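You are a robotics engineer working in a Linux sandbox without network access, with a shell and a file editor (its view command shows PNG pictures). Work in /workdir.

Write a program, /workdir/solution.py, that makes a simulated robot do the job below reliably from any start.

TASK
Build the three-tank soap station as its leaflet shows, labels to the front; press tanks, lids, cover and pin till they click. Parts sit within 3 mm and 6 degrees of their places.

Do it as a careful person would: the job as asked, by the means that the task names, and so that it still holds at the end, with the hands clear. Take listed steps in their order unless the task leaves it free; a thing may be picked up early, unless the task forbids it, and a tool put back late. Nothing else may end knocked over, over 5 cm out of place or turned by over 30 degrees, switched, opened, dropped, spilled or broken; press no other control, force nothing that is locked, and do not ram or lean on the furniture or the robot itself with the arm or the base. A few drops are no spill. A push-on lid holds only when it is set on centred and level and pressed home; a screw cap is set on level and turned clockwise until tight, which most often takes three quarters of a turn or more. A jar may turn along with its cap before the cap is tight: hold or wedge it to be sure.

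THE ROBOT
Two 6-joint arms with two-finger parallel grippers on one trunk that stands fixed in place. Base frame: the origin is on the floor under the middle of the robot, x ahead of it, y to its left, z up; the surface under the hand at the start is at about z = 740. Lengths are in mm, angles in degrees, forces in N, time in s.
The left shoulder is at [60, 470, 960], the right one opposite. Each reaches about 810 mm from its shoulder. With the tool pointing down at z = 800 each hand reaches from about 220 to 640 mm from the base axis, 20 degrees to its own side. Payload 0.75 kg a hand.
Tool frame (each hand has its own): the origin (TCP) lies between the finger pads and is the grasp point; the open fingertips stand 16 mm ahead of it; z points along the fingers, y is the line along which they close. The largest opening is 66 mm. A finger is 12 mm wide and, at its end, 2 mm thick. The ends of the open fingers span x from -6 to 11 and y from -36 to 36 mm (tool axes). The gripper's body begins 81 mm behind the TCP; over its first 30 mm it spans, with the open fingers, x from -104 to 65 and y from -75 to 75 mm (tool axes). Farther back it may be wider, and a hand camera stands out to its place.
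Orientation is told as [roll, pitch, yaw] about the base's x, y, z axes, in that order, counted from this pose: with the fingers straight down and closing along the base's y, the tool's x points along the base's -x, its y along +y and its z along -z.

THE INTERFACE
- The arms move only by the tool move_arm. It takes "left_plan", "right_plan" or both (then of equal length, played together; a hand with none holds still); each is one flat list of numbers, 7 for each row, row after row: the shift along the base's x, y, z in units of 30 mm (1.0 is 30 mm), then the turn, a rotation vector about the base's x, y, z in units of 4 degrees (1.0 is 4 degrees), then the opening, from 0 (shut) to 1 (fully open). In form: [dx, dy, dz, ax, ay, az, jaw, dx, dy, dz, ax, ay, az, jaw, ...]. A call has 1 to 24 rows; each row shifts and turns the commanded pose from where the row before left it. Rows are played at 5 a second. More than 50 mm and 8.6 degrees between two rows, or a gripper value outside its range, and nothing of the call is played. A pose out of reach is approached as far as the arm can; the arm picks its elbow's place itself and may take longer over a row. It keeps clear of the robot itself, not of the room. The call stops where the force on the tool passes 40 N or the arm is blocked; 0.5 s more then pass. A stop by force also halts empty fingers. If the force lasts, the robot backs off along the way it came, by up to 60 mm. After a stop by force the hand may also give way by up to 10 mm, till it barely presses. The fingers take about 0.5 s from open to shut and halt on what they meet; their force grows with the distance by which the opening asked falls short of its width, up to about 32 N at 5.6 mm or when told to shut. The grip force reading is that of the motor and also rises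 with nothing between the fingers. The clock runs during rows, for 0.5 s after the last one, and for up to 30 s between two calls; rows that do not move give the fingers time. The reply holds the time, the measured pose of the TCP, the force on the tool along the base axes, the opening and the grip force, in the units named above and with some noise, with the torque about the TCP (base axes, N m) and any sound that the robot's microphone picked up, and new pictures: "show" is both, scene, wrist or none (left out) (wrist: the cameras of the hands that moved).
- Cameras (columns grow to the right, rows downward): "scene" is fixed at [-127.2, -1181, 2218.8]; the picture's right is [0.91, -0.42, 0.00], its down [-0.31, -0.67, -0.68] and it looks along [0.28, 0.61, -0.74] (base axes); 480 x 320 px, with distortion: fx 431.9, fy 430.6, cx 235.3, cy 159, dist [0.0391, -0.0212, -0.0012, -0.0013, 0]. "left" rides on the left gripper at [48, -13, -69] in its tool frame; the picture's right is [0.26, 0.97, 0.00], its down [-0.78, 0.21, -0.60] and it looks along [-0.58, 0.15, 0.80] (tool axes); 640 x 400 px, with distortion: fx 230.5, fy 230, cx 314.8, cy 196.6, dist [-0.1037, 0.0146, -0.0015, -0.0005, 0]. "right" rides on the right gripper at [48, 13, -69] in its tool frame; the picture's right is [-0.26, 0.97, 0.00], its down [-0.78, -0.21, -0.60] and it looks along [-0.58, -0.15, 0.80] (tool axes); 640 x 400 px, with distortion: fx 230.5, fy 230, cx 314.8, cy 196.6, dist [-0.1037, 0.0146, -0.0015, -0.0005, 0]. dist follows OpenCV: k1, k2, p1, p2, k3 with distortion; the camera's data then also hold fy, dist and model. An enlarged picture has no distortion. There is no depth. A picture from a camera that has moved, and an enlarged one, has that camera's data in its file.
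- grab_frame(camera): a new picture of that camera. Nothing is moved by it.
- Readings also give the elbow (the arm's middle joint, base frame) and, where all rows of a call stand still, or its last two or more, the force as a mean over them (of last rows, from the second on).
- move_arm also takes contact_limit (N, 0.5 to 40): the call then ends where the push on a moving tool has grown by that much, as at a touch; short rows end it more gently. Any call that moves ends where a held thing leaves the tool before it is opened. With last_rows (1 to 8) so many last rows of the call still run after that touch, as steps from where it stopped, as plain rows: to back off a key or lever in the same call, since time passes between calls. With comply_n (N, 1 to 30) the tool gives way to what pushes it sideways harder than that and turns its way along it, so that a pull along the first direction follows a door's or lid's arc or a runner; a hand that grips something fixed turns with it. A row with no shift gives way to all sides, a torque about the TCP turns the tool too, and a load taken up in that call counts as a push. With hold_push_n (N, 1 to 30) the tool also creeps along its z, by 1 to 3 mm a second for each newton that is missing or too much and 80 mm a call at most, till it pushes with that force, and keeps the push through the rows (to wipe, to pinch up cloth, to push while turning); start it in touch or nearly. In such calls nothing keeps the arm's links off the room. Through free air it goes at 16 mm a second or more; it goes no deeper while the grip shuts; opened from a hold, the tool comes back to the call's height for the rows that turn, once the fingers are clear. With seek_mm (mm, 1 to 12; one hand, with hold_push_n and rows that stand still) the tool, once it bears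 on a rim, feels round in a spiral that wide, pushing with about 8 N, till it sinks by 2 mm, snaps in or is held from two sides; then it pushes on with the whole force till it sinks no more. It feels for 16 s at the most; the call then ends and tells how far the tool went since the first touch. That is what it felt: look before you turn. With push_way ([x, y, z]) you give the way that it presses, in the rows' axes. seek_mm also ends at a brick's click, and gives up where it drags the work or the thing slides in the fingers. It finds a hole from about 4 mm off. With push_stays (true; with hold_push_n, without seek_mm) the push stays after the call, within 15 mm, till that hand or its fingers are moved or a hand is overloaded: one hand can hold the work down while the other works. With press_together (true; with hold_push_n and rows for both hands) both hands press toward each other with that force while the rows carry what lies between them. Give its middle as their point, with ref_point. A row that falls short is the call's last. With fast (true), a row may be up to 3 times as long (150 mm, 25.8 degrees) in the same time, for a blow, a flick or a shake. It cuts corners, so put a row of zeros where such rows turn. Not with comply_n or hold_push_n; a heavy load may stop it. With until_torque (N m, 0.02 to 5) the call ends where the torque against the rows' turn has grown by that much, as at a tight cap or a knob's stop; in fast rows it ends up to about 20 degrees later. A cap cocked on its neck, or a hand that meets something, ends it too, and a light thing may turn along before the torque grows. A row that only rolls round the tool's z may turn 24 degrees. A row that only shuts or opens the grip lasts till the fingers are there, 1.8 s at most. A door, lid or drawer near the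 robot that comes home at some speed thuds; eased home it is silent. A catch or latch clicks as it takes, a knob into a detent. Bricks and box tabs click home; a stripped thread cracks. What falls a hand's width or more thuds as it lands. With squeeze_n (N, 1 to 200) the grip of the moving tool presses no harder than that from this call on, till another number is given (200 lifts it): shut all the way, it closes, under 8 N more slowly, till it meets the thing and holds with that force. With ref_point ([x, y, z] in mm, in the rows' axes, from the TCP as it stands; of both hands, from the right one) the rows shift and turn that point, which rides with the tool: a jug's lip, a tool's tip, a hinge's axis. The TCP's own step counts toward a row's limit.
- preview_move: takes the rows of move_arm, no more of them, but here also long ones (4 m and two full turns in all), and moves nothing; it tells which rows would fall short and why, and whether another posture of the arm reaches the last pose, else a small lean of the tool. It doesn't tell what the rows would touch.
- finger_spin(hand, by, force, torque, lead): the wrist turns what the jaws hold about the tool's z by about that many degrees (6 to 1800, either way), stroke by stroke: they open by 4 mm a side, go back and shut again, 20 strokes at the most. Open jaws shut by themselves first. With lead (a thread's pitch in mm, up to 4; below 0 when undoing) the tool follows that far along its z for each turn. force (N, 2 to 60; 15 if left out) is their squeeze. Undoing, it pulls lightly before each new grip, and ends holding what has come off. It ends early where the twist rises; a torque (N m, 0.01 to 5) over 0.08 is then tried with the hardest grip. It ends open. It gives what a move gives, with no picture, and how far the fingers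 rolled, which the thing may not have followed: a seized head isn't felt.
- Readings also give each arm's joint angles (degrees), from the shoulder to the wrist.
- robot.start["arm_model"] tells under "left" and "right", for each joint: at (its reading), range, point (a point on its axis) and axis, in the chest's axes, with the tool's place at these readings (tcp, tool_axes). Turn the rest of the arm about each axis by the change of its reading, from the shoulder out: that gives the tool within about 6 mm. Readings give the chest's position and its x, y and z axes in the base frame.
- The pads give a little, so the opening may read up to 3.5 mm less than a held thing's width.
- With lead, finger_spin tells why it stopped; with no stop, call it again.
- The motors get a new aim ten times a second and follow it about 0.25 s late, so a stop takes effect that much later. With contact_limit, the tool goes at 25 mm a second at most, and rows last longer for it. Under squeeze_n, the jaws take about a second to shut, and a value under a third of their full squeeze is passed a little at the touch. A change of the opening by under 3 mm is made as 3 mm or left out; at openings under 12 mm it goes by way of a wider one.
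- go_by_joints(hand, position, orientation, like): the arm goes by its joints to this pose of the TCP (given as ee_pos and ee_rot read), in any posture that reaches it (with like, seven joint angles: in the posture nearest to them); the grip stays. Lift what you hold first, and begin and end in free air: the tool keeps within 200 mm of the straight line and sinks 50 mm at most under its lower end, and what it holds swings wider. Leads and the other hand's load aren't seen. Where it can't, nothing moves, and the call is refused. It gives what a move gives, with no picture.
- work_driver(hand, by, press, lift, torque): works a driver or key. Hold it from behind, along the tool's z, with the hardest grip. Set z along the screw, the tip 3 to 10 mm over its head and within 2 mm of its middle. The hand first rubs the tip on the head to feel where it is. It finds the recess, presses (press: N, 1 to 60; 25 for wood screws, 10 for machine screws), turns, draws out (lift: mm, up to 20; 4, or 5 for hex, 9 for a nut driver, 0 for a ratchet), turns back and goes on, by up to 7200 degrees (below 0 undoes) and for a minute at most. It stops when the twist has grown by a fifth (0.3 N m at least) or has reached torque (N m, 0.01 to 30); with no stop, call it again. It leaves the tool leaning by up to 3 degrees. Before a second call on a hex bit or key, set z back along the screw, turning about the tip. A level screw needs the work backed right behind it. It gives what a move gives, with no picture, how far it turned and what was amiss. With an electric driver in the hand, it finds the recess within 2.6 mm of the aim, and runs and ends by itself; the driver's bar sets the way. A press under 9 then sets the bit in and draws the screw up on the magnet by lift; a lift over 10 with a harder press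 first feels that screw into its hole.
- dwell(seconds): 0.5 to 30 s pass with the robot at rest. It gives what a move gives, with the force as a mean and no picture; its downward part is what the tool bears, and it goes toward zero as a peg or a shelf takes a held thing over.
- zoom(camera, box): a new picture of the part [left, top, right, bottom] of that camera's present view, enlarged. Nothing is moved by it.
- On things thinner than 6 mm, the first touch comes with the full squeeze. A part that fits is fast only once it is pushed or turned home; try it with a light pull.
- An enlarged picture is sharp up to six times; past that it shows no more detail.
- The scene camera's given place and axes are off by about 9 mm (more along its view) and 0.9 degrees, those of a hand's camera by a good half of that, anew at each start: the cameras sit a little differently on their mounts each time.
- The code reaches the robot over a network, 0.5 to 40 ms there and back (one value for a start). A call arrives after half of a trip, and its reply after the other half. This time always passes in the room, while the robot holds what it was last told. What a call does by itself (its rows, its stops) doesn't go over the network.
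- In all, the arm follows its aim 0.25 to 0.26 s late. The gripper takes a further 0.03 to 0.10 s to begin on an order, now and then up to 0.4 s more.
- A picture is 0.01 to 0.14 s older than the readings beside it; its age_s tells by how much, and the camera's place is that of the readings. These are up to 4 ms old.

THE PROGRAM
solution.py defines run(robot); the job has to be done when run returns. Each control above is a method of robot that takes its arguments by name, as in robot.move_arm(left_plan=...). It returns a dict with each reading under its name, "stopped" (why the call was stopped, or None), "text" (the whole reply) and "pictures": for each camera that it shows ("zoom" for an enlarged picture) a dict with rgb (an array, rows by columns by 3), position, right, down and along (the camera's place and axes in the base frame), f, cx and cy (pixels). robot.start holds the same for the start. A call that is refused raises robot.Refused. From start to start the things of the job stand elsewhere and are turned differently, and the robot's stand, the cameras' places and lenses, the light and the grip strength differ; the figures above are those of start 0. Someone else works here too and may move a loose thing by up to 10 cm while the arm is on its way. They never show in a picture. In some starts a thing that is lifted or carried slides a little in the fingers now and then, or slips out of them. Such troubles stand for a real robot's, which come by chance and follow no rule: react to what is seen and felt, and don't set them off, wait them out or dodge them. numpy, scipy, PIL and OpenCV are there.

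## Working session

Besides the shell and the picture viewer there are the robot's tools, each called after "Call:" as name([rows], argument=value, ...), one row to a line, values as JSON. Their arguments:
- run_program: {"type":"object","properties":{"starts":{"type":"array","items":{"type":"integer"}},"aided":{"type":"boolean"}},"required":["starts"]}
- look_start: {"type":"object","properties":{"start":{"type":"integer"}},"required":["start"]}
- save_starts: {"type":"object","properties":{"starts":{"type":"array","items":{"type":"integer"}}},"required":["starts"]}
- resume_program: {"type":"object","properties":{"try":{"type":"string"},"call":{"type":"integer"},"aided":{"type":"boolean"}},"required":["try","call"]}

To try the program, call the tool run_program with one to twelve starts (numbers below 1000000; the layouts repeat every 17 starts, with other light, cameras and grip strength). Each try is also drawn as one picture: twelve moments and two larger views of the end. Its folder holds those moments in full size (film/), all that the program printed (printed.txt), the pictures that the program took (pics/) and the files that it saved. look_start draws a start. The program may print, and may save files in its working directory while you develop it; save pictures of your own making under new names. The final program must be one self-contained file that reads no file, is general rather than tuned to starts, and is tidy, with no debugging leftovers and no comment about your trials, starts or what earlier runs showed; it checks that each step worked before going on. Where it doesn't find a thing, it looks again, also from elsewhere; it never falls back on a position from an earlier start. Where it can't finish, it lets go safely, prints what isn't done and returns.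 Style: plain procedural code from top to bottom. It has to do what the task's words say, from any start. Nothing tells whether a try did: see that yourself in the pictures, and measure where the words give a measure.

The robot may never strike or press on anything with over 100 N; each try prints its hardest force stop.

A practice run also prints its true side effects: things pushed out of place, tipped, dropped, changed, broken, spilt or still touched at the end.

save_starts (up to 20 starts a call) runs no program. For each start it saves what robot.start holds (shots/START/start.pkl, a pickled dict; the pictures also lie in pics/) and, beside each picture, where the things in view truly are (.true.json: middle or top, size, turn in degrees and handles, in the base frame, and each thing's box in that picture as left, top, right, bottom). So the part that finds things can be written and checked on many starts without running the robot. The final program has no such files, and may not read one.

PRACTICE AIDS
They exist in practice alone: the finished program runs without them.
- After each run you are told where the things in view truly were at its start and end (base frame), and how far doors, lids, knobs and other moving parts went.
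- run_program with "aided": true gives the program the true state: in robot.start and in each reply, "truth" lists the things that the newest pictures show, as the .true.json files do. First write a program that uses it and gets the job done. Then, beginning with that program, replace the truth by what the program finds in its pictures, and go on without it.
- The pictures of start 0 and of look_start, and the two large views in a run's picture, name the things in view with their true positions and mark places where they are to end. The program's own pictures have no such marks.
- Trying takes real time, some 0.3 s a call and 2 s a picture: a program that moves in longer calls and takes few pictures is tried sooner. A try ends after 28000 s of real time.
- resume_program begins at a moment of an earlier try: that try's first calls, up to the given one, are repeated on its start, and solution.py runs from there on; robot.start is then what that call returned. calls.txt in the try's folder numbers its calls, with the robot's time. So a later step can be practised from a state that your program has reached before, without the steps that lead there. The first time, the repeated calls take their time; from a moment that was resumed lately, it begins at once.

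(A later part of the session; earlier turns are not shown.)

```bash
cd /workdir && cat src/80_work.py
```

```text
# ----------------------------------------------------------------------------
# Taking, putting down and fitting parts
# ----------------------------------------------------------------------------

FIRM_DOUBT = (1.3, 0.5, 1.3, 0.8, 1.3, 0.8)        # of a part's pose between the pads, in the tool's axes
SLID_DOUBT = (6, 1.2, 6, 3, 14, 3)
SWUNG_DOUBT = (5, 0.8, 5, 1.5, 5, 1.5)
SWINGS = pose(PAD) @ pose(R=turn(EY, np.r_[-60:-10:10, 20:70:10])) @ pose(-PAD)
HOLE_SEARCH = ((0, 0), (0, 0), (0.9, 0), (-0.9, 0), (0, 1.2), (0, -1.2),
               (1.8, 0.6), (-1.8, -0.6), (2.7, -0.6), (-2.7, 0.6))


def around(part, T, margin):
    return apply(T, part.shape.centre + (part.shape.corners - part.shape.centre) * (1 + margin / part.shape.radius))


def still_holds(arm):
    return arm.held is not None and arm.width > max(arm.grip_width - 6, 0.4)


def about_pads(tool, T, doubt):
    """The covariance of a held part's pose that shifts between the pads and turns about them by that much."""
    spread = np.kron(np.eye(2), tool[:3, :3])
    spread[:3, 3:] = np.cross(tool[:3, :3].T, T[:3, 3] - apply(tool, PAD)).T * DEG
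    return spread @ covariance(*doubt) @ spread.T


def sight_load(cell, arm, views):
    """Measures how the part sits in the hand: about as it was gripped, unless it has plainly slid or swung round.
    Tells whether it was seen there."""
    part, tool = arm.held, tool_pose(arm, views[0].joints)
    if not still_holds(arm):
        raise Trouble(f"the {part.name} has slipped out of the fingers")
    T, others = tool @ arm.gripped, things_in_sight(cell)
    firm_cov = about_pads(tool, T, FIRM_DOUBT)
    refresh(views)

    def fit_near(guess, doubt):
        return locate(part.shape, guess, about_pads(tool, guess, doubt), views, part.tint, others, 3)

    def outweighs(fit, rival, margin):
        return fit.worth > max(rival.worth, 0) + margin * fit.count + 2

    def length(fit):
        by_light = fit_pose(part.shape, fit.matched, views, np.linalg.inv(firm_cov), None, others, (4,))
        return matched_length(part.shape, by_light.matched, views, others)

    firm, slid = fit_near(T, FIRM_DOUBT), fit_near(T, SLID_DOUBT)
    change, has_slid = step_between(T, slid.T), outweighs(slid, firm, 0.06)
    if same_pose(part.kind, firm.matched, slid.matched, 2, 4):
        has_slid |= change @ np.linalg.solve(firm_cov + slid.cov, change) > 14
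    elif has_slid:
        has_slid = length(slid) > length(firm)
    note("load", part.name, round(firm.score, 2), firm.count, step_between(arm.gripped, inv(tool) @ firm.T), round(slid.score, 2), step_between(arm.gripped, inv(tool) @ slid.T), "SLID" * int(has_slid))
    fit = slid if has_slid else firm
    if has_slid or fit.worth < 0.2 * fit.count or fit.count < 30:
        swung = [fit_near(guess, SWUNG_DOUBT) for guess in tool @ SWINGS @ arm.gripped]
        fit = max([fit] + [other for other in swung if outweighs(other, fit, 0.1)], key=length)
        if fit is not firm and fit is not slid: note("SWUNG", round(fit.score, 2), fit.count, step_between(arm.gripped, inv(tool) @ fit.T))
    if fit.worth < 0.06 * fit.count or fit.count < 30:
        return False
    arm.in_hand = inv(tool) @ fit.T
    note_truth(cell, part, held_pose(arm))
    if fit is not firm:
        arm.gripped = arm.in_hand
    return True


def take(cell, part, move):
    """Comes up to a part, looks at it once more, grips it and lifts it."""
    arm, known = move.arm, [other for other in cell.parts if other.T is not None]
    part.T = part.T @ move.twist
    _, opening = crowding(cell, arm, part, part.T @ move.grip, move.width, way_from(cell, part))
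    travel(cell, arm, joints_for(arm, part.T @ move.grip @ BACK_OFF), opening)
    wide = photograph(cell, arm)
    sight_marks(cell, arm, [wide])
    drop_the_vanished(cell, wide)
    if any(other.T is None for other in known):
        raise Trouble("something has been moved")
    fit = locate(part.shape, part.T, about_middle(part.kind, part.T, 2.5, 2.5, 2, 1, 1, 2.5),
                 close_up(cell, arm, around(part, part.T, 12)) or [wide], part.tint, things_in_sight(cell, part), 3)
    note("take", part.name, round(fit.score, 2), fit.count, step_between(part.T, fit.T))
    part.sure = False
    if fit.worth < (0.05 + 0.03 * max(gap(part.T, fit.T)[0] - 3, 0)) * fit.count + 1:
        lose(part)
        raise Trouble(f"the {part.name} does not lie as it did")
    part.T, tool, way = fit.T, fit.T @ move.grip, way_from(cell, part)
    note_truth(cell, part, part.T)
    arm.way_back = [tool @ BACK_OFF]
    move_tool(cell, arm, tool @ pose((0, 0, -16)))
    settle(cell, arm, tool @ pose((0, 0, -16)), 1.5)
    move_tool(cell, arm, tool, 5.0)
    settle(cell, arm, tool, 1.0, 3)
    note("at grip", step_between(tool, tool_pose(arm)))
    set_jaw(cell, arm, 0.0)
    note("width", arm.width, move.width)
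    if not max(move.width - 4.5, 0.4) < arm.width < move.width + 2:
        raise Trouble(f"the fingers missed the {part.name}")
    slip = step_between(inv(move.grip), inv(tool_pose(arm)) @ part.T)
    arm.held, arm.grip_width = part, move.width
    arm.in_hand = arm.gripped = stepped(inv(move.grip), slip * [1, 0, 1, 0, 0, 0])
    out, upright = unit(way[-2]), part.kind is PUMP and tilt_of(part.T) < 30
    if not slide(cell, arm, shifted(tool_pose(arm), (28 if upright else 7) * out), out):
        release(cell, arm)
        raise Trouble(f"the {part.name} sticks")
    arm.way_back = [shifted(tool, shift) for shift in way[-2::-1]]
    draw_back(cell, arm)
    if not sight_load(cell, arm, close_up(cell, arm, around(part, held_pose(arm), 10))):
        raise Trouble(f"the {part.name} is not seen in the hand")


def draw_back(cell, arm):
    """Takes the hand out to free air by the way that was noted as it went in."""
    while arm.way_back:
        move_tool(cell, arm, arm.way_back[0], 6.0)
        del arm.way_back[0]


def release(cell, arm):
    """Opens the fingers a little and draws the hand back."""
    arm.held.T, arm.held = held_pose(arm), None
    arm.way_back = [tool_pose(arm) @ pose((0, 0, -10)), tool_pose(arm) @ BACK_OFF]
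    set_jaw(cell, arm, jaw_for(arm.grip_width - 3))
    draw_back(cell, arm)


def suits(cell, arm, tool, way):
    """Whether the hand can bring its load along a way to a pose, now that it is known how it sits."""
    joints, jaws = joints_for(arm, passes(tool, way)), (arm.width, jaw_for(arm.grip_width - 3))
    free = min(arm_clearance(arm, joints, obstacles_of(cell), jaw).min() for jaw in jaws)
    return joint_room(joints).min() > -1 and np.ptp(joints, axis=0).max() < 60 and free > -1.5


def put_down(cell, arm, T):
    part, above = arm.held, shifted(T, way_to_rest(arm.held.kind)[0])
    travel(cell, arm, joints_for(arm, above @ inv(arm.in_hand)))
    views = [photograph(cell, arm)]
    sight_marks(cell, arm, views)
    seen = sight_load(cell, arm, views)
    tool, arm.way_back = T @ inv(arm.in_hand), [above @ inv(arm.in_hand)]
    if not suits(cell, arm, tool, way_to_rest(part.kind)):
        arm.way_back = []
        raise Trouble(f"the {part.name} has slid too far to be put down there")
    move_tool(cell, arm, shifted(tool, 6 * EZ))
    settle(cell, arm, shifted(tool, 6 * EZ), 1.5)
    push(cell, arm, shifted(tool, -1.5 * EZ), -EZ, 1.0)
    note("put", step_between(T, held_pose(arm)))
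    relax(cell, arm)
    release(cell, arm)
    part.T, part.sure, part.fumbles = T, seen and not part.ambiguous, []


def set_aside(cell, arm):
    """Puts the held part on a free spot: flat if the present grip allows that, else aslant."""
    part, way = arm.held, way_to_rest(arm.held.kind)
    flat = np.reshape([T @ part.kind.turns for T, risk in relay_poses(cell, part, 3) if risk <= 100], (-1, 4, 4))
    along = (flat @ inv(arm.in_hand))[:, :3, 2]
    for slant in (0, 15, 30, 50, 90):
        angles = np.minimum(np.arccos(np.clip(-along[:, 2], -1, 1)) / DEG, slant)
        spots = pose(flat[:, :3, 3], turn(unit(np.cross(along, -EZ)), angles) @ flat[:, :3, :3])
        spots = shifted(spots, np.outer(BOARD_Z - apply(spots, part.shape.corners)[..., 2].min(1), EZ))
        tools = spots @ inv(arm.in_hand)
        costs = posture_cost(arm, tools, way) + 60 * (1 + tools[:, 2, 2])
        for i in np.argsort(costs)[:80]:
            if costs[i] < np.inf and crowding(cell, arm, part, tools[i], arm.grip_width, way)[0] < 30:
                put_down(cell, arm, spots[i])
                part.sure = False
                return
    raise Trouble(f"there is no place to put the {part.name}")


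def outline_station(cell):
    """Adds the parts that are firmly in place to the edges by which the stand is sighted."""
    firm = [moved_parts(part.kind.solids, part.seat[:3, 3]) for part in cell.parts
            if part.done and part.kind not in (PAN, PLATE)]
    cell.marks["stand"].outline = make_shape(sum(firm, stand_parts()), 3)


def sight_stand(cell, arm, views, least=0.28):
    return sight_mark(cell, "stand", views, blockers_for(cell, arm, cell.marks["stand"]), least)


def stand_in_view(cell, arm, view):
    stand = cell.marks["stand"]
    return len(visible_edges(stand.outline, stand.T, view, blockers_for(cell, arm, stand)).index) > 120


def aim_at_seat(cell, arm, seat, stand_known):
    """The tool's pose that seats the held part, from pictures of it and of the stand.
    A stand whose place is known may be hidden."""
    part, wide = arm.held, photograph(cell, arm)
    near = np.vstack([around(part, held_pose(arm), 15), around(part, cell.marks["stand"].T @ seat, 15)])
    views = [wide] + close_up(cell, arm, near)
    stand = sight_stand(cell, arm, views, 0.22 if stand_known else 0.28)
    if stand is None and (not stand_known or stand_in_view(cell, arm, wide)):
        raise Trouble("the stand is not seen where it was")
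    if not sight_load(cell, arm, views):
        raise Trouble(f"the {part.name} is not seen in the hand")
    return (cell.marks["stand"].T if stand is None else stand) @ seat @ inv(arm.in_hand)


def push(cell, arm, tool, way, force):
    """Drives the tool toward a pose with that much force on top. Gives how far it stays short.
    A hard push ends with a row that takes the allowance for friction off again."""
    path = line_path(arm, tool, 4.0)
    drive(cell, arm, np.vstack([path, path[-1:]]) if force > 12 else path, torque_for(arm, way * force))
    miss = step_between(tool_pose(arm), tool)
    note("push", force, miss, cell.reply[arm.hand + "_contact_force"], arm.width)
    return miss[:3] @ way


def slide(cell, arm, tool, way):
    """Works the tool along a way to a pose, in short pushes that get harder where it sticks.
    Tells whether it got there."""
    forces = [1.0, 3.0, 6.0, 10.0]
    while (left := step_between(tool_pose(arm), tool)[:3] @ way) > 3 and forces:
        stride = min(left, 8)
        if push(cell, arm, shifted(tool, (stride - left) * way), way, forces[0]) > stride - 2.5:
            del forces[0]
    return left <= 3


def aim_from_near(cell, arm, seat, near):
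    """Takes the tool to a pose near the seat and aims from there. The part must still sit in the hand as it did."""
    before = arm.in_hand
    move_tool(cell, arm, near)
    tool, cell.heard = aim_at_seat(cell, arm, seat, True), ""
    if not same_pose(arm.held.kind, before, arm.in_hand, 5, 6):
        raise Trouble(f"the {arm.held.name} has been knocked")
    return tool


def feel_in(cell, arm, seat, tool):
    """Lowers the part till it is nearly down in its hole. Where it sits on the rim or jams, it is lifted,
    looked at again and tried a little to one side."""
    depth, (back, across) = arm.held.kind.depth, cell.marks["stand"].T[:3, :2].T
    for x, y in HOLE_SEARCH:
        tool = aim_from_near(cell, arm, seat, shifted(tool, (depth + 8) * EZ))
        aim = shifted(tool, x * back + y * across)
        above = shifted(aim, (depth + 3) * EZ)
        move_tool(cell, arm, above, 4.0)
        settle(cell, arm, above, 0.8, 3)
        note("above", step_between(above, tool_pose(arm)))
        entered = shifted(aim, max(depth - 8, 0) * EZ)
        if any(push(cell, arm, entered, -EZ, force) < 3 + (depth > 8) for force in (1.5, 4.0)):
            if slide(cell, arm, shifted(aim, 4 * EZ), -EZ):
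                return aim
        doubt_mark(cell, "stand", 0.5, 0.2)
    raise Trouble(f"the {arm.held.name} does not find its hole")


def snapped(cell):
    return cell.heard.rfind("snap") > cell.heard.rfind("pop")


def press_home(cell, arm, tool, full):
    """Presses down harder and harder: in full, or till a snap is heard. Tells whether something bore the push."""
    short = 0
    try:
        for force in (5, 10, 15, 20, 24, 27, 30):
            short = push(cell, arm, shifted(tool, EZ * max(tool_pose(arm)[2, 3] - tool[2, 3] - 2, 0)), -EZ, force)
            if short < -4.5 or force_on(cell, arm) > 32 or (not full and force > 12 and snapped(cell)):
                break
    except Trouble as trouble:
        print(trouble)
    with contextlib.suppress(Trouble):
        drive(cell, arm, [arm.joints], torque_for(arm, -3 * EZ))
    return short >= -4.5


def slide_pan_in(cell, arm, tool):
    """Slides the pan in under the deck, up to its stop."""
    back = cell.marks["stand"].T[:3, 0]
    for shift in (-28 * back + 3 * EZ, -12 * back + 1.5 * EZ):
        move_tool(cell, arm, shifted(tool, shift), 5.0)
        settle(cell, arm, shifted(tool, shift), 0.8)
    for past in (0.5, 3.5):
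        push(cell, arm, shifted(tool, past * back - 0.3 * EZ), back, 0.5)
    relax(cell, arm)
    doubt_mark(cell, "stand", 2.0, 0.4)


def lower_in(cell, arm, seat, tool):
    """Works a part down into its seat. Unless it is heard to click, it must be seen there before it is let go."""
    part, tool = arm.held, feel_in(cell, arm, seat, tool)
    if part.kind.press is None:
        slide(cell, arm, tool, -EZ)
    push(cell, arm, tool, -EZ, 2.0)
    if part.kind.press is None:
        relax(cell, arm)
    elif press_home(cell, arm, tool, False) and not snapped(cell):
        press_home(cell, arm, tool, False)
    doubt_mark(cell, "stand", 1.0, 0.4)
    if not snapped(cell):
        seated = aim_at_seat(cell, arm, seat, True) @ arm.in_hand
        note("in seat", part.name, step_between(seated, held_pose(arm)))
        if not same_pose(part.kind, seated, held_pose(arm), 8, 10):
            raise Trouble(f"the {part.name} has not gone in")


def insert(cell, arm, seat, stand_known=False):
    """Carries the held part to the stand and works it into its seat (a pose in the stand's frame)."""
    part, kind = arm.held, arm.held.kind
    way = way_to_seat(kind) @ cell.marks["stand"].T[:3, :3].T
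    tool = cell.marks["stand"].T @ seat @ inv(arm.in_hand)
    if not suits(cell, arm, tool, way):
        raise Trouble(f"this grip does not bring the {part.name} to its seat")
    for _ in range(2):
        travel(cell, arm, joints_for(arm, shifted(tool, way[0])))
        tool = aim_at_seat(cell, arm, seat, stand_known)
        if not suits(cell, arm, tool, way):
            raise Trouble(f"the {part.name} has slid too far to be fitted")
        if gap(tool_pose(arm), tool)[1] < 15:
            break
    settle(cell, arm, shifted(tool, way[0]), 4.0, 2)
    arm.way_back = [shifted(tool, way[1]), shifted(tool, way[0])]
    if kind is PAN:
        slide_pan_in(cell, arm, aim_from_near(cell, arm, seat, shifted(tool, way[1])))
    else:
        lower_in(cell, arm, seat, tool)
    part.fitted, part.clicked = True, snapped(cell)
    release(cell, arm)


def bring_fingertips(cell, arm, tool, height):
    """Takes the shut fingers to that height over a tool pose, and learns there how the arm errs."""
    travel(cell, arm, joints_for(arm, shifted(tool, height * EZ)), jaw_for(20))
    sight_marks(cell, arm, [photograph(cell, arm)])
    set_jaw(cell, arm, 0.0)


def press_on(cell, part, point):
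    """Presses a point of a fitted part home with the tips of the shut fingers."""
    choice = best_hand(cell, None, fingertip_poses(apply(part.T, point) + 7 * EZ), np.array([23 * EZ, 0 * EZ]))
    if choice is None:
        raise Trouble(f"no hand can press on the {part.name}")
    arm, on_part = choice[0], inv(part.T) @ choice[1]
    bring_fingertips(cell, arm, choice[1], 21)
    above = part.T @ on_part
    arm.way_back = [shifted(above, 5 * EZ), shifted(above, 23 * EZ)]
    move_tool(cell, arm, above)
    settle(cell, arm, above, 1.2)
    cell.heard = ""
    push(cell, arm, shifted(above, -7 * EZ), -EZ, 1.0)
    press_home(cell, arm, shifted(above, -11 * EZ), part.kind is not PIN)
    part.clicked = snapped(cell) or (part.clicked and "pop" not in cell.heard)
    doubt_mark(cell, "stand", 0.7, 0.3)
    draw_back(cell, arm)


def nudge(cell, part, arm, tool, stroke):
    """Pushes a part along with the shut fingers."""
    on_part = inv(part.T) @ tool
    bring_fingertips(cell, arm, tool, 40)
    tool = part.T @ on_part
    arm.way_back = [shifted(tool, 40 * EZ)]
    move_tool(cell, arm, shifted(tool, 12 * EZ))
    settle(cell, arm, shifted(tool, 12 * EZ), 1.5)
    move_tool(cell, arm, tool, 5.0)
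    settle(cell, arm, tool, 1.5, 2)
    if not part.fitted:
        part.T, part.fumbles = shifted(part.T, stroke), []
        lose(part)
    arm.way_back = [shifted(tool, stroke - 6 * unit(stroke) + rise * EZ) for rise in (2, 45)]
    move_tool(cell, arm, shifted(tool, stroke), 3.0)
    note("nudged", step_between(shifted(tool, stroke), tool_pose(arm)), cell.reply[arm.hand + "_contact_force"])
    draw_back(cell, arm)


def make_room(cell, part):
    """Helps where no grip will do: puts aside what is in the way, or pushes the part to where it can be taken."""
    part.sure, clearing = False, plan_clearing(cell, part)
    if clearing is None and (nudging := plan_nudge(cell, part)):
        note("nudge", part.name, nudging[0].hand, nudging[2], 180 - tilt_of(nudging[1]))
        nudge(cell, part, *nudging)
    elif clearing := clearing or (part.blocked and plan_thinning(cell, part)):
        other, move = clearing
        note("clear", other.name, other.sure, move.end[:3, 3])
        if other.sure:
            take(cell, other, move)
            put_down(cell, move.arm, move.end)
        else:
            inspect(cell, other)
            make_room(cell, part)
    else:
        part.blocked += 1
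        raise Trouble(f"no grip takes the {part.name} to its seat")


def seen_in_stand(cell, part, toward):
    """The pose of a fitted part in the stand's frame, seen from one side; none where it is not seen."""
    stand, target = cell.marks["stand"], apply(seat_of(cell, part), part.shape.centre)
    for arm in sorted(cell.arms, key=lambda arm: -np.abs(arm.joints - arm.parked).max()):
        side = stand.T[:3, :3] @ np.multiply(toward, (1, arm.side, 1))
        if look_from(cell, arm, target, side, 170 + 0.5 * part.shape.radius, [stand, *cell.parts]):
            break
    else:
        return None
    views = [photograph(cell, arm)] + close_up(cell, arm, around(part, seat_of(cell, part), 38))
    seen = sight_stand(cell, arm, views)
    if seen is None:
        find_stand(cell)
        return None
    left = inv(stand.T) @ part.T
    fits = [locate(part.shape, T, about_middle(part.kind, T, 1.5, 1.5, 2.5, 2, 2, 2), views, part.tint,
                   things_in_sight(cell, part)) for T in (seen @ left, seen @ nearest_seat(part, left))]
    fit = max(fits, key=lambda fit: fit.worth)
    miss = apply(seen @ part.seat, part.shape.centre) - apply(fit.T, part.shape.centre)
    sight, blur = unit(target - views[0].T[:3, 3]), 70 / part.shape.radius
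    T = shifted(fit.T, sight * np.clip(sight @ miss, min(-blur, miss[2] / sight[2]), blur))
    note("seat", part.name, round(fit.score, 2), fit.count, round(fit.worth), step_between(nearest_seat(part, inv(seen) @ fit.T), inv(seen) @ fit.T), step_between(fit.T, T)[:3])
    note_truth(cell, part, cell.marks["stand"].T @ inv(seen) @ T)
    return inv(seen) @ T if fit.worth > 0.06 * fit.count + 2 else None


def nearest_seat(part, T):
    seats = part.seat @ part.kind.turns
    return seats[gap(seats, T)[1].argmin()]


def seat_miss(cell, part):
    """How far the part's middle is from its place (in the stand's axes) and how far it is turned."""
    miss = np.full(3, np.inf), np.inf
    for toward in ((-1, 0.3, 0.75), (-1, -0.2, 0.45), (-0.7, 0.6, 0.9)):
        if (T := seen_in_stand(cell, part, toward)) is not None:
            seat, part.T = nearest_seat(part, T), cell.marks["stand"].T @ T
            miss = apply(T, part.shape.centre) - apply(seat, part.shape.centre), gap(seat, T)[1]
            if sits_home(*miss):
                part.T = cell.marks["stand"].T @ seat
                break
    return miss


def sits_home(shift, angle):
    return np.linalg.norm(shift) < 2.4 and angle < 5.5


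def secure(cell, part):
    """Checks a part in its seat, presses it again if need be, and gives it up for taking anew if that fails."""
    kind = part.kind
    if part.clicked and kind in (LID, COVER):
        press_on(cell, part, kind.press[0])
    for again in range(4):
        shift, angle = seat_miss(cell, part)
        if sits_home(shift, angle) and (part.clicked or not kind.press):
            break
        entered = np.linalg.norm(shift[:2]) < 4 and shift[2] < kind.depth - 1 and angle < 8
        if again == 3 or not kind.press or not entered:
            break
        press_on(cell, part, kind.press[(again + 1) % len(kind.press)])
    if not (part.clicked and shift[2] < 3) and not (sits_home(shift, angle) and kind is not TANK):
        part.fitted = part.sure = part.clicked = part.done = False
        raise Trouble(f"the {part.name} does not sit in its place")
    part.done = True
    outline_station(cell)


def fit_part(cell, part):
    """Takes a part from where it lies to its seat."""
    while not part.fitted:
        if not part.sure:
            inspect(cell, part)
        moves = plan_moves(cell, part)
        if moves is None:
            part.failures += 1
            others_first = any(other.kind is part.kind and not other.done for other in cell.parts if other is not part)
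            if part.failures > 1 or part.kind is TANK or not others_first:
                make_room(cell, part)
            return
        move = moves[0]
        if part.fumbles and is_tight(cell, part, move) and (nudging := plan_nudge(cell, part)):
            note("nudge after fumble", part.name, nudging[0].hand, nudging[2], 180 - tilt_of(nudging[1]))
            nudge(cell, part, *nudging)
            return
        note("plan", part.name, [(m.arm.hand, m.width, round(tilt_of(m.end @ m.grip)), round(tilt_of(m.end))) for m in moves])
        seat = inv(cell.marks["stand"].T) @ move.end
        attempt = int(move.arm is cell.arms[1]), move.grip, 25 + 25 * part.failures
        part.fumbles.append(attempt)
        take(cell, part, move)
        if not move.final:
            put_down(cell, move.arm, move.end)
            continue
        part.fumbles, part.misfits = [], part.misfits + [attempt]
        try:
            insert(cell, move.arm, seat)
        except Trouble as trouble:
            if not still_holds(move.arm):
                raise
            print(trouble)
            draw_back(cell, move.arm)
            find_stand(cell)
            insert(cell, move.arm, seat, True)
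    secure(cell, part)


def recover(cell):
    """Brings the hands out to free air, empty."""
    for arm in cell.arms:
        if arm.held is not None and not still_holds(arm):
            part, part.T, arm.held = arm.held, held_pose(arm), None
            if np.linalg.norm((part.T - seat_of(cell, part))[:2, 3]) < 12:
                part.fitted = True
            else:
                lose(part)
        if arm.held is None and arm.way_back and arm.opening == 0 and arm.width > 1:
            set_jaw(cell, arm, jaw_for(arm.width))
        draw_back(cell, arm)
        if arm.held is not None:
            set_aside(cell, arm)


def next_part(cell, parts):
    """The part that has given the least trouble. Tanks go in farthest first, while there is room to lean the hand."""
    def rank(part):
        seat = seat_of(cell, part)[:3, 3]
        remote = np.linalg.norm(seat - nearer_arm(cell, seat).shoulder)
        return part.blocked + part.failures // (5 if part.kind is TANK else 1), part.T is None, -remote

    return min(parts, key=rank)


def do_step(cell, parts):
    """Fits the parts of one step of the leaflet, in whatever order works."""
    troubled = False
    while todo := [part for part in parts if not part.done]:
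        part = next_part(cell, todo)
        if part.failures > 11:
            raise Trouble(f"the {part.name} could not be fitted")
        try:
            if troubled:
                recover(cell)
            troubled = False
            checkpoint(cell, part.name)
            if part.T is None or any(other.T is None and other.last is not None for other in cell.parts):
                find_missing(cell)
            if part.T is None:
                part.failures, part.misses = part.failures + 3, []
                raise Trouble(f"the {part.name} is not found")
            fit_part(cell, part)
        except setbacks(cell) as trouble:
            print(trouble)
            note("TROUBLE", trouble)
            part.failures, troubled = part.failures + 1, True
```

```bash
cd /workdir && cat src/90_main.py src/55_kinds.py && sed -n 300,432p src/60_find.py
```

```text
# ----------------------------------------------------------------------------
# The job
# ----------------------------------------------------------------------------

def restore_clicks(cell, parts):
    """Presses these parts once more as long as something that had clicked is heard to have come loose."""
    for part in parts:
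        if cell.clicks < sum(other.clicked for other in cell.parts):
            note("restore", part.name, cell.clicks)
            press_on(cell, part, part.kind.press[0])


def square_pin(cell, pin):
    """Pinches the flag of the seated pin by its faces, which turns it in line with the cover."""
    width = PIN.grips.width.min()
    choice = best_hand(cell, pin, pin.T @ PIN.grips.T[PIN.grips.width == width], np.array([20 * EZ, 0 * EZ]), width)
    if choice is None:
        raise Trouble(f"no hand can square the {pin.name}")
    arm, on_pin = choice[0], inv(pin.T) @ choice[1]
    travel(cell, arm, joints_for(arm, choice[1] @ BACK_OFF), jaw_for(width))
    sight_marks(cell, arm, [photograph(cell, arm)])
    tool = pin.T @ on_pin
    arm.way_back = [tool @ BACK_OFF]
    move_tool(cell, arm, tool @ pose((0, 0, -20)))
    settle(cell, arm, tool @ pose((0, 0, -20)), 1.5)
    move_tool(cell, arm, tool, 5.0)
    settle(cell, arm, tool, 1.0, 3)
    set_jaw(cell, arm, 0.0)
    note('square', arm.hand, arm.width, step_between(tool, tool_pose(arm)), tool[:3, 2])
    set_jaw(cell, arm, jaw_for(width))
    doubt_mark(cell, "stand", 0.7, 0.3)
    draw_back(cell, arm)


def shut_pan(cell, pan):
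    """Pushes the pan against its stop."""
    back = cell.marks["stand"].T[:3, 0]
    way = np.array([40 * EZ, 0 * EZ, 12.5 * back])
    if choice := best_hand(cell, pan, shifted(pushing_poses(pan, back), -5 * back), way):
        nudge(cell, pan, *choice, way[-1])
        doubt_mark(cell, "stand", 2.0, 0.6)


def touch_up(cell, work, *arguments):
    """Does a piece of work that the job can go on without."""
    try:
        work(cell, *arguments)
    except setbacks(cell) as trouble:
        print(trouble)
        note("TROUBLE", trouble)
        recover(cell)


def parts_of(cell, *kinds):
    return [part for part in cell.parts if any(part.kind is kind for kind in kinds)]


def build_station(cell):
    """Goes through the leaflet. What may still shift in the stand is set straight and checked again at the end."""
    for kind in (PAN, PUMP, PLATE, TANK, LID):
        do_step(cell, parts_of(cell, kind))
    touch_up(cell, restore_clicks, parts_of(cell, LID))
    for kind in (COVER, PIN):
        do_step(cell, parts_of(cell, kind))
    touch_up(cell, square_pin, *parts_of(cell, PIN))
    touch_up(cell, restore_clicks, parts_of(cell, COVER, PIN))
    touch_up(cell, shut_pan, *parts_of(cell, PAN))
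    for part in parts_of(cell, PAN, PLATE, PIN):
        part.done = False
        do_step(cell, [part])


def leave(cell):
    """Puts down whatever is held and parks both arms."""
    for _ in range(4):
        try:
            recover(cell)
            for arm in cell.arms:
                travel(cell, arm, arm.parked, FULL_WIDTH)
            return
        except setbacks(cell) as trouble:
            print(trouble)


def run(robot):
    cell = wake(robot)
    try:
        find_kit(cell)
        find_missing(cell)
        build_station(cell)
    except setbacks(cell) as trouble:
        print(trouble)
    leave(cell)
    left_over = [part.name for part in cell.parts if not part.done]
    print("Not fitted: " + ", ".join(left_over) if left_over else "The soap station is built.")


# ----------------------------------------------------------------------------
# What is known of each kind of part: how it lies, is held and goes in
# ----------------------------------------------------------------------------

PAD = np.array([3.0, 0, 11])        # the middle of the pads' hold, in the tool's frame


def make_grips(shape, holds):
    """Tool poses in the part's frame: each hold (point, closing line, width, cost) from all round."""
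    frames, widths, costs = [], [], []
    for point, line, width, cost in holds:
        for y in (np.array(line, float), -np.array(line, float)):
            z = turn(y, np.arange(0, 360, 10 if width > 3 else 5)) @ (np.cross(EY, y) if y[2] else -EZ)
            R = np.stack([np.cross(y, z), np.broadcast_to(y, z.shape), z], -1)
            T = pose(point - R @ PAD, R)
            free = clearance(apply(T, hand_points(0, width + 2)[0]), 0.0, [(shape, np.eye(4))]) > 0.3
            frames += list(T[free])
            widths += [width] * free.sum()
            costs += [cost] * free.sum()
    return Record(T=np.array(frames), width=np.array(widths, float), cost=np.array(costs, float))


def rest_pose(shape, down):
    """The part lying on the plane z = 0, that side down and its middle over the origin."""
    R = Rotation.align_vectors([-EZ], [unit(np.array(down, float))])[0].as_matrix()
    return pose(-(R @ shape.centre) * [1, 1, 0] - EZ * (shape.corners @ R[2]).min(), R)


def make_kind(name, parts, area, symmetry, downs, steady, holds, seat, depth, press=None):
    """Area: the least and most that it covers of the table. Symmetry: in how many turns about z it is alike.
    Downs: the sides it may lie on. Steady: those of them to put it down on, each with its risk of toppling.
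    Seat: its place in the stand. Depth: how far above that it first meets it.
    Press: for a part that clicks, the points where a fingertip can press it."""
    shape = make_shape(parts, 1.5, 0.8)
    rests = np.array([rest_pose(shape, down) for down in downs])
    return Record(name=name, solids=parts, shape=shape, sketch=make_shape(parts, 4, 0.8),
                  points=surface_points(shape.solids, 5), rests=rests, steady=steady,
                  turns=pose(R=turn(EZ, np.arange(symmetry) * 360 / symmetry)), grips=make_grips(shape, holds),
                  area=area, seat=np.array(seat, float), depth=depth, press=press)


PAN = make_kind("drip pan", pan_parts(), (5000, 60000), 1, [-EZ, (0.06, 0, 1)], {0: 0},
                [((-51, 0, 9), EY, 29, 0), ((34.7, 0, 10), EX, 2.5, 25), ((-34.7, 35, 10), EX, 2.5, 25),
                 ((-34.7, -35, 10), EX, 2.5, 25)], (-4, 0, 10), 0)
PUMP = make_kind("pump", pump_parts(), (100, 5000), 24, [-EZ, (1, 0, -0.227), EZ], {1: 0},
                 [((0, 0, 45), EY, 16, 0), ((0, 0, 22), EY, 20, 5)], (5, 0, 46), 32)
PLATE = make_kind("push plate", plate_parts(), (250, 5000), 1, [-EZ, -EX, (1, 0, -0.78), EY, -EY, EZ, EX],
                  {6: 0, 1: 0, 0: 100},
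                  [((-3, 0, 30), EY, 44, 0), ((-5, 0, 22), EY, 44, 2), ((-5, 0, 12), EY, 44, 15),
                   ((-8, 0, 29), EY, 44, 3), ((-4, 0, 33), EY, 44, 3), ((0, 0, 35), EY, 44, 6),
                   ((7, 0, 32), EY, 44, 12), ((0, 0, 32), EX, 19.5, 20),
                   ((-5, 15, 20), EX, 9.3, 25), ((-5, -15, 20), EX, 9.3, 25),
                   ((-5, 0, 18), EZ, 36, 15), ((-5, 12, 18), EZ, 36, 20), ((-5, -12, 18), EZ, 36, 20)],
                  (-32.2, 0, 50), 15.1)
TANK = make_kind("tank", tank_parts(), (1300, 15000), 1, [-EZ, -EX, EX, EY, -EY, EZ], dict.fromkeys(range(5), 0),
                 [((0, 0, 86), EX, 46, 0), ((0, 0, 65), EX, 46, 3), ((0, 0, 86), EY, 52, 2),
                  ((0, 0, 55), EY, 52, 4), ((0, 0, 20), EX, 46, 12), ((0, 0, 20), EY, 52, 12),
                  ((14, 0, 92), EY, 52, 20), ((14, 0, 7), EY, 52, 25), ((0, -14, 86), EX, 46, 8),
                  ((0, 14, 86), EX, 46, 8), ((-14, 0, 86), EY, 52, 10), ((0, -16, 92), EX, 46, 30),
                  ((0, 16, 92), EX, 46, 30), ((-21.85, 0, 89), EX, 2.3, 25), ((21.85, 0, 89), EX, 2.3, 25)]
                 + [((-21.85, y, 92.5), EX, 2.3, 35) for y in (-10, 0, 10)]
                 + [((4, y, 92), EY, 2.3, 35) for y in (-24.85, 24.85)],
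                 (5, 0, 81.8), 16.2, [])
LID = make_kind("lid", lid_parts(), (700, 7000), 2, [-EZ, EZ, (1, 0, -0.38), (0, 1, -0.38), EX, EY],
                {0: 0, 1: 0, 4: 200, 5: 200},
                [((0, 0, 14), EX, 46, 0), ((0, 0, 14), EY, 52, 2), ((0, -14, 14), EX, 46, 8), ((0, 14, 14), EX, 46, 8),
                 ((-12, 0, 14), EY, 52, 10), ((12, 0, 14), EY, 52, 10)], (5, 0, 174), 6, [(0, 0, 17)])
COVER = make_kind("top cover", cover_parts(), (4000, 50000), 2, [(0.54, 0, -1), -EZ, (0.9, 0, 1), EX], {0: 0, 3: 200},
                  [((0, y, 18), EX, 50, abs(y) / 3) for y in (0, -25, 25)]
                  + [((0, 0, 30), line, 20, 8) for line in turn(EZ, np.arange(0, 180, 22.5)) @ EX],
                  (5, 0, 188), 12, [(0, y, 22) for y in (-22, 22, -90, 90)])
PIN = make_kind("lock pin", pin_parts(), (100, 3000), 2, [(1, 0, 0.186), (1, 0, -0.32), EZ, EY], {0: 0},
                [((x, 0, 21), EY, 26, 4 * abs(x)) for x in (-4, -2.5, -1, 1, 2.5, 4)]
                + [((x, 0, 18), EY, 26, 8 + 4 * abs(x)) for x in (-3, -1.5, 1.5, 3)]
                + [((x, 0, 18), turn(EY, slope) @ EZ, 35.5, 25) for x in (-1, -2.5) for slope in (-10.5, 9)]
                + [((0, 0, 28), EX, 6, 3)],
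                (5, 0, 213), 11, [(0, 0, 36)])
BAYS = (("orange", "lotion", 0), ("green", "soap", 60), ("blue", "gel", -60))


def make_part(name, kind, colour, y=0):
    """The tint is the colour to follow it by from near, where a tank's glossy walls look grey.
    Fumbles and misfits are the grips that have failed to lift it and to seat it."""
    return Record(name=name, kind=kind, shape=kind.shape, colour=colour, tint=None if kind is TANK else colour,
                  seat=pose(kind.seat + y * EY), T=None, last=None, sure=False, ambiguous=False, fitted=False,
                  clicked=False, done=False, fumbles=[], misfits=[], misses=[], failures=0, blocked=0)


def make_parts():
    """All parts, in the leaflet's order."""
    parts = [make_part(PAN.name, PAN, None)]
    parts += [make_part(f"{soap} pump", PUMP, None, y) for _, soap, y in BAYS]
    parts += [make_part(f"{colour} push plate", PLATE, colour, y) for colour, _, y in BAYS]
    parts += [make_part(f"{soap} tank", TANK, colour.replace("orange", "amber"), y) for colour, soap, y in BAYS]
    parts += [make_part(f"{soap} lid", LID, colour, y) for colour, soap, y in BAYS]
    return parts + [make_part(COVER.name, COVER, None), make_part(PIN.name, PIN, "red")]

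def look_over(cell, arm, y, toward, twist):
    """A wide view of a stretch of the board, from which the arm's errors are learnt too."""
    if not look_from(cell, arm, apply(cell.marks["board"].T, (-30, y, 20)), toward, 340, [cell.marks["stand"]], twist):
        return []
    views = [photograph(cell, arm)]
    sight_marks(cell, arm, views)
    return views


def survey(cell):
    views = []
    for arm in cell.arms[::-1]:
        own = []
        for y, toward, twist in ((90, (-0.5, 0.5, 1), 0), (200, (-0.7, 0, 1), -70), (300, (0, 0, 1), 70),
                                 (330, (-0.6, 0.6, 1), 0), (260, (0.1, 0.7, 1), -110), (150, (-1, 0.5, 0.8), 110)):
            own += look_over(cell, arm, y * arm.side, np.multiply(toward, (1, arm.side, 1)), twist * arm.side)
            if len(own) in (1, 4) and arm.held is None:
                for view in close_up(cell, arm, apply(tool_pose(arm), [(0, -45, 16), (0, 45, 16), (0, 0, -15)])):
                    sight_fingers(cell, view)
        refresh(own)
        balance_colours(cell, own)
        views += own
    refresh(views)
    return views


def look_round(cell, places):
    """Wide views, from three sides, of the stretches of the board where these places are."""
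    views, covered = [], []
    for place in places:
        arm, y = nearer_arm(cell, place), apply(inv(cell.marks["board"].T), place)[1]
        if all(abs(y - other) > 50 for other in covered):
            covered.append(y)
            for toward, twist in (((-0.8, 0.1, 1), -60), ((-0.3, 0.8, 1), 0), ((0, 0, 1), 70)):
                views += look_over(cell, arm, y, np.multiply(toward, (1, arm.side, 1)), twist * arm.side)
    return views


def find_missing(cell):
    """Looks again for what has no pose: first round where it last was, then at that very place,
    then everywhere, and then more closely wherever something might be it."""
    missing = [part for part in cell.parts if part.T is None]
    if missing and all(part.last is not None for part in missing):
        find_parts(cell, look_round(cell, [apply(part.last, part.shape.centre) for part in missing]))
        for part in missing:
            if part.T is None and not misses_near(part, apply(part.last, part.shape.centre)):
                part.T = part.last
    for _ in range(2):
        if any(part.T is None for part in cell.parts):
            views = survey(cell)
            for view in views:
                drop_the_vanished(cell, view)
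            if leads := find_parts(cell, views):
                find_parts(cell, views + look_round(cell, leads))
    for part in cell.parts:
        part.last = None


def lose(part):
    part.last, part.T = part.last if part.T is None else part.T, None
    part.sure = part.fitted = part.clicked = part.done = False


def drop_the_vanished(cell, view):
    """Forgets the poses of loose parts that a view plainly shows not to be there."""
    for part in cell.parts:
        if part.T is not None and not part.fitted and part is not view.arm.held:
            middle = apply(part.T, part.shape.centre)
            points = middle + 0.6 * (apply(part.T, part.kind.points) - middle)
            pixels, depth = project(view, points)
            shown = in_picture(view, pixels, depth, 10) & ~behind(view, points, blockers_for(cell, view.arm, part))
            if shown.mean() > 0.6 and depth.mean() < 420:
                x, y = np.round(pixels[shown]).astype(int).T
                if colour_map(view, (part.colour or "grey").replace("orange", "amber"))[y, x].mean() < 0.12:
                    note("vanished", part.name)
                    lose(part)


def nearer_arm(cell, place):
    return min(cell.arms, key=lambda arm: np.linalg.norm(place - arm.shoulder))


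def grounded(part, T):
    """The pose set down flat on the board or the table, where it is within a trifle of that."""
    ups = (part.kind.rests[:, None] @ part.kind.turns)[..., 2, :3].reshape(-1, 3) @ T[:3, :3].T
    lean = np.cross(ups[ups[:, 2].argmax()], EZ) / DEG
    if ups[:, 2].max() > np.cos(max(2.5, 170 / part.shape.radius) * DEG):
        middle = pose(apply(T, part.shape.centre))
        T = middle @ pose(R=turn(lean, 1)) @ inv(middle) @ T
    lowest = apply(T, part.shape.corners)[:, 2].min()
    level = BOARD_Z if lowest > (BOARD_Z + TABLE_Z) / 2 else TABLE_Z
    return shifted(T, EZ * (level - lowest) * (-5 < lowest - level < 1.5))


def inspection_views(arm, part):
    """Targets, sides and distances to look from: steeply from round the part, then flatly at its far sides,
    then from above, and from farther off in case there is no room near it."""
    place = apply(part.T, part.shape.centre)
    axes = np.argsort(np.abs(part.T[2, :3]))[:2]
    ends = part.T[:3, axes].T * (part.shape.high - part.shape.centre)[axes, None] * [1, 1, 0]
    ends = np.vstack([ends, -ends])
    sides = unit(ends) @ turn(EZ, 20)
    near = 165 + 0.6 * part.shape.radius
    steep = [(place, side + EZ, near) for side in sides[np.argsort(-sides @ (arm.shoulder - place))]]
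    flat = [(place + end, unit(end) + 0.3 * EZ, distance) for distance in (210, 320)
            for end in ends[np.argsort(-np.linalg.norm(ends, axis=1), kind="stable")][:2]]
    far = [(place, side, 1.5 * near) for _, side, _ in steep[:2]]
    return steep + (flat if part.kind is TANK else []) + [(place, EZ, near)] + far


def inspect(cell, part):
    """Looks closely at a part from several sides, till it is plain how it lies."""
    place = apply(part.T, part.shape.centre)
    arm, views, fits = nearer_arm(cell, place), [], []
    for target, side, distance in inspection_views(arm, part):
        if not look_from(cell, arm, target, side, distance, [part]):
            continue
        views += close_up(cell, arm, place + (part.shape.radius + 12) * sphere_directions(30))
        if len(views) < 2:
            continue
        refresh(views)
        fits = weigh_poses(cell, part, place, views, 10, 8)
        rival = max([fit.rank for fit in fits if not same_pose(part.kind, fit.T, fits[0].T)], default=0)
        note("inspect", part.name, len(views), round(fits[0].score, 2), round(fits[0].worth), round(fits[0].rank), round(rival), round(tilt_of(fits[0].T)))
        part.ambiguous = fits[0].rank - max(rival, 0) < 30 + 0.02 * fits[0].rank
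        if not part.ambiguous or fits[0].worth < 10 * (len(views) - 3):
            break
    if not fits or fits[0].worth < 12 + 0.03 * fits[0].count:
        lose(part)
        part.misses.append(place)
        raise Trouble(f"the {part.name} is not where it seemed to be")
    part.T, part.sure = grounded(part, fits[0].T), True
```

```bash
cd /workdir && cat dev/t_swing3.py; ls -la /tmp/x1.pkl /tmp/x2.pkl; cat dev/ed.py; cat dev/t_after77.py; cat dev/t_plates.py; cat dev/t_work.py; cat dev/dbg.py
```

```text
exec(open('/workdir/dev/lib.py').read())
D=load('/tmp/x1.pkl')+load('/tmp/x2.pkl'); K={k.name:k for k in (PAN,PUMP,PLATE,TANK,LID,COVER,PIN)}
print(len(D),sum(d['sim'] for d in D))
def old(d):
    firm,slid=[Record(**b) for b in d['base']]; ch=step_between(d['T'],slid.T)
    has=slid.worth>max(firm.worth,0)+0.06*slid.count+2
    if same_pose(K[d['kind']],firm.matched,slid.matched,2,4): has|=ch@np.linalg.solve(d['d0']+slid.cov,ch)>14
    elif has: has=slid.L>firm.L
    return (slid if has else firm),has
def seen(f): return f.worth>=0.06*f.count and f.count>=30
def new(d,gate,wc,mw,ml,by):
    f,has=old(d)
    if has or f.worth<gate*f.count:
        c=[Record(**s) for s in d['sw']]; c=[s for s in c if s.worth>wc*s.count and s.count>=30]
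        if c:
            s=max(c,key=lambda s:getattr(s,by))
            if s.worth>max(f.worth,0)+mw*s.count+2 and s.L>max(f.L,0)*ml: return s
    return f
def report(fn,verbose=False):
    r=[]
    for sim in (0,1):
        fs=[(d,fn(d)) for d in D if d['sim']==sim]
        r.append((sum(seen(f) and f.err<5 for d,f in fs),sum(seen(f) and f.err>=5 for d,f in fs),sum(not seen(f) for d,f in fs)))
        if verbose:
            for d,f in fs:
                if not seen(f) or f.err>=5: print(sim,d['run'],d['c'],d['name'],d['nv'],d['s'][[0,2,4]],'w/c %.2f n %d L %.0f err %.1f'%(f.worth/max(f.count,1),f.count,f.L,f.err),'| best true',[(round(s['worth']/max(s['count'],1),2),s['count'],round(s['L'])) for s in d['base']+d['sw'] if s['err']<5][:3])
    return r
print('old',report(lambda d:old(d)[0]))
f=lambda r:[tuple(map(int,x)) for x in r]
for gate,wc,mw,ml in itertools.product((0.06,0.09,0.16,0.3),(0.06,0.12),(0.06,0.1,0.14),(1,)):
    print(gate,wc,mw,ml,f(report(lambda d:new(d,gate,wc,mw,ml,'worth'))))
print(sum(old(d)[1] for d in D if not d['sim']))
# margins of false swings on unswung parts
r=[]
for d in D:
    if d['sim']: continue
    o,has=old(d); s=max([Record(**s) for s in d['sw']],key=lambda s:s.worth)
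    if s.err>5: r.append(((s.worth-max(o.worth,0)-2)/s.count,s.L/max(o.L,1),o.worth/o.count,d['name'],has))
for x in sorted(r,key=lambda x:-x[0])[:12]: print('%.3f %.2f %.2f %s %s'%x)
-rw-r--r-- 1 agent agent 2641189 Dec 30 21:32 /tmp/x1.pkl
-rw-r--r-- 1 agent agent 2545774 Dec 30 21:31 /tmp/x2.pkl
def sub(f,a,b):
    f='/workdir/src/'+f.replace('.py','')+'.py'; s=open(f).read(); assert a in s,(f,a); open(f,'w').write(s.replace(a,b))
def func(f,name,text):
    import re
    f='/workdir/src/'+f.replace('.py','')+'.py'; s=open(f).read(); a=s.index('def '+name+'('); m=re.search(r'\n\n\n',s[a:]); b=a+m.start() if m else len(s.rstrip('\n'))
    open(f,'w').write(s[:a]+text.strip('\n')+s[b:] if text else s[:a-3]+s[b:])
_find_kit=find_kit
def find_kit(cell):
    _find_kit(cell)
    for p in cell.parts[:3]:
        p.T=seat_of(cell,p); p.fitted=p.done=True
    outline_station(cell)
def build_station(cell):
    do_step(cell, parts_of(cell, PUMP))
_wake0=wake
def wake(robot):
    st=dict(robot.start); pics={}
    for h in ('left','right'):
        r=robot.grab_frame(camera=h); pics[h]=r['pictures'][h]
    st.update(r); st['pictures']=pics
    if 'arm_model' not in st: st['arm_model']=pickle.load(open('/workdir/shots/77/start.pkl','rb'))['arm_model']
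    robot.start=st
    return _wake0(robot)
def build_station(cell):
    for kind in (PAN, PUMP, PLATE):
        do_step(cell, parts_of(cell, kind))
import traceback,time
_run,_wake=run,wake
def run(robot):
    global wake,find_kit
    robot=Counted(robot); box=[]
    if RESUME:
        wake=lambda r:box.append(restore(r,RESUME)) or box[0]; find_kit=lambda cell:None
    else: wake=lambda r:box.append(_wake(r)) or box[0]
    try: _run(robot)
    except Exception as e:
        print('END',e); note(traceback.format_exc())
    checkpoint(box[0],'end'); print('calls',CALLS[0],'cpu',round(time.process_time()),'t',box[0].reply['time_s'])
LOG=open('log.txt','w'); CALLS=[0]
def note(*a): print(CALLS[0],*[np.round(x,2) if isinstance(x,(float,list)) and not (isinstance(x,list) and (not x or isinstance(x[0],(str,tuple)))) else x for x in a],file=LOG,flush=True)
def pack(views): return [Record(jpg=cv2.imencode('.png',v.rgb)[1],K=v.K,hand=v.arm.hand,joints=v.joints,size=v.size,width=v.arm.width) for v in views]
class Counted:
    def __init__(s,r): s.r=r; s.start=r.start; s.Refused=r.Refused
    def __getattr__(s,n):
        def f(**k):
            CALLS[0]+=1; r=getattr(s.r,n)(**k)
            if n in('zoom','grab_frame'): TRUTH[0]=r.get('truth')
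            return r
        return f
def checkpoint(cell,tag):
    st=dict(calls=CALLS[0],clicks=cell.clicks,arms=[{k:v for k,v in vars(a).items() if k!='held'} for a in cell.arms],marks={k:m.T for k,m in cell.marks.items()},cov=cell.cov,parts=[{k:v for k,v in vars(p).items() if k not in('kind','shape')} for p in cell.parts])
    pickle.dump(st,open('ck_%04d.pkl'%CALLS[0],'wb')); note('CHECKPOINT',tag)
def restore(robot,path):
    st=pickle.load(open(path,'rb')); CALLS[0]=st['calls']
    cell=Record(robot=robot,arms=[Record(**{'held':None,'way_back':[],**a}) for a in st['arms']],marks={k:Record(shape=STAND if k=='stand' else BOARD,outline=STAND if k=='stand' else BOARD,T=T) for k,T in st['marks'].items()},cov=st['cov'],parts=make_parts(),heard='',clicks=st.get('clicks',sum(p['clicked'] for p in st['parts'])))
    for p,d in zip(cell.parts,st['parts']): vars(p).update(d)
    for p in cell.parts:
        if p.fitted and 'done' not in st['parts'][0]: p.done=True; p.T=cell.marks['stand'].T@nearest_seat(p,inv(cell.marks['stand'].T)@p.T)
    for p,q in zip(cell.parts,make_parts()): p.seat=q.seat
    outline_station(cell)
    return cell
TRUTH=[None]
def note_truth(cell,part,T):
    th=TRUTH[0]
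    if not th: return
    c=apply(T,part.shape.centre); name='pump unit' if part.kind is PUMP else part.name
    m=[t for t in th if t['name']==name]
    if not m: return
    t=min(m,key=lambda t:np.linalg.norm(c-t['centre']))
    s=[t for t in th if t['name']=='tank stand']
    if s: TRUTH.append(np.array(s[0]['centre'])-[0,0,100])
    off=cell.marks['stand'].T[:3,3]-TRUTH[-1] if len(TRUTH)>1 else 0
    yaw=np.arctan2(T[1,1],T[0,1])/DEG-180
    note('  truth',part.name,c-t['centre']-off,'tilt',round(tilt_of(T),1),t['tilt'],'yaw',round((yaw-t['yaw']+90)%180-90,1),'off',off)
```

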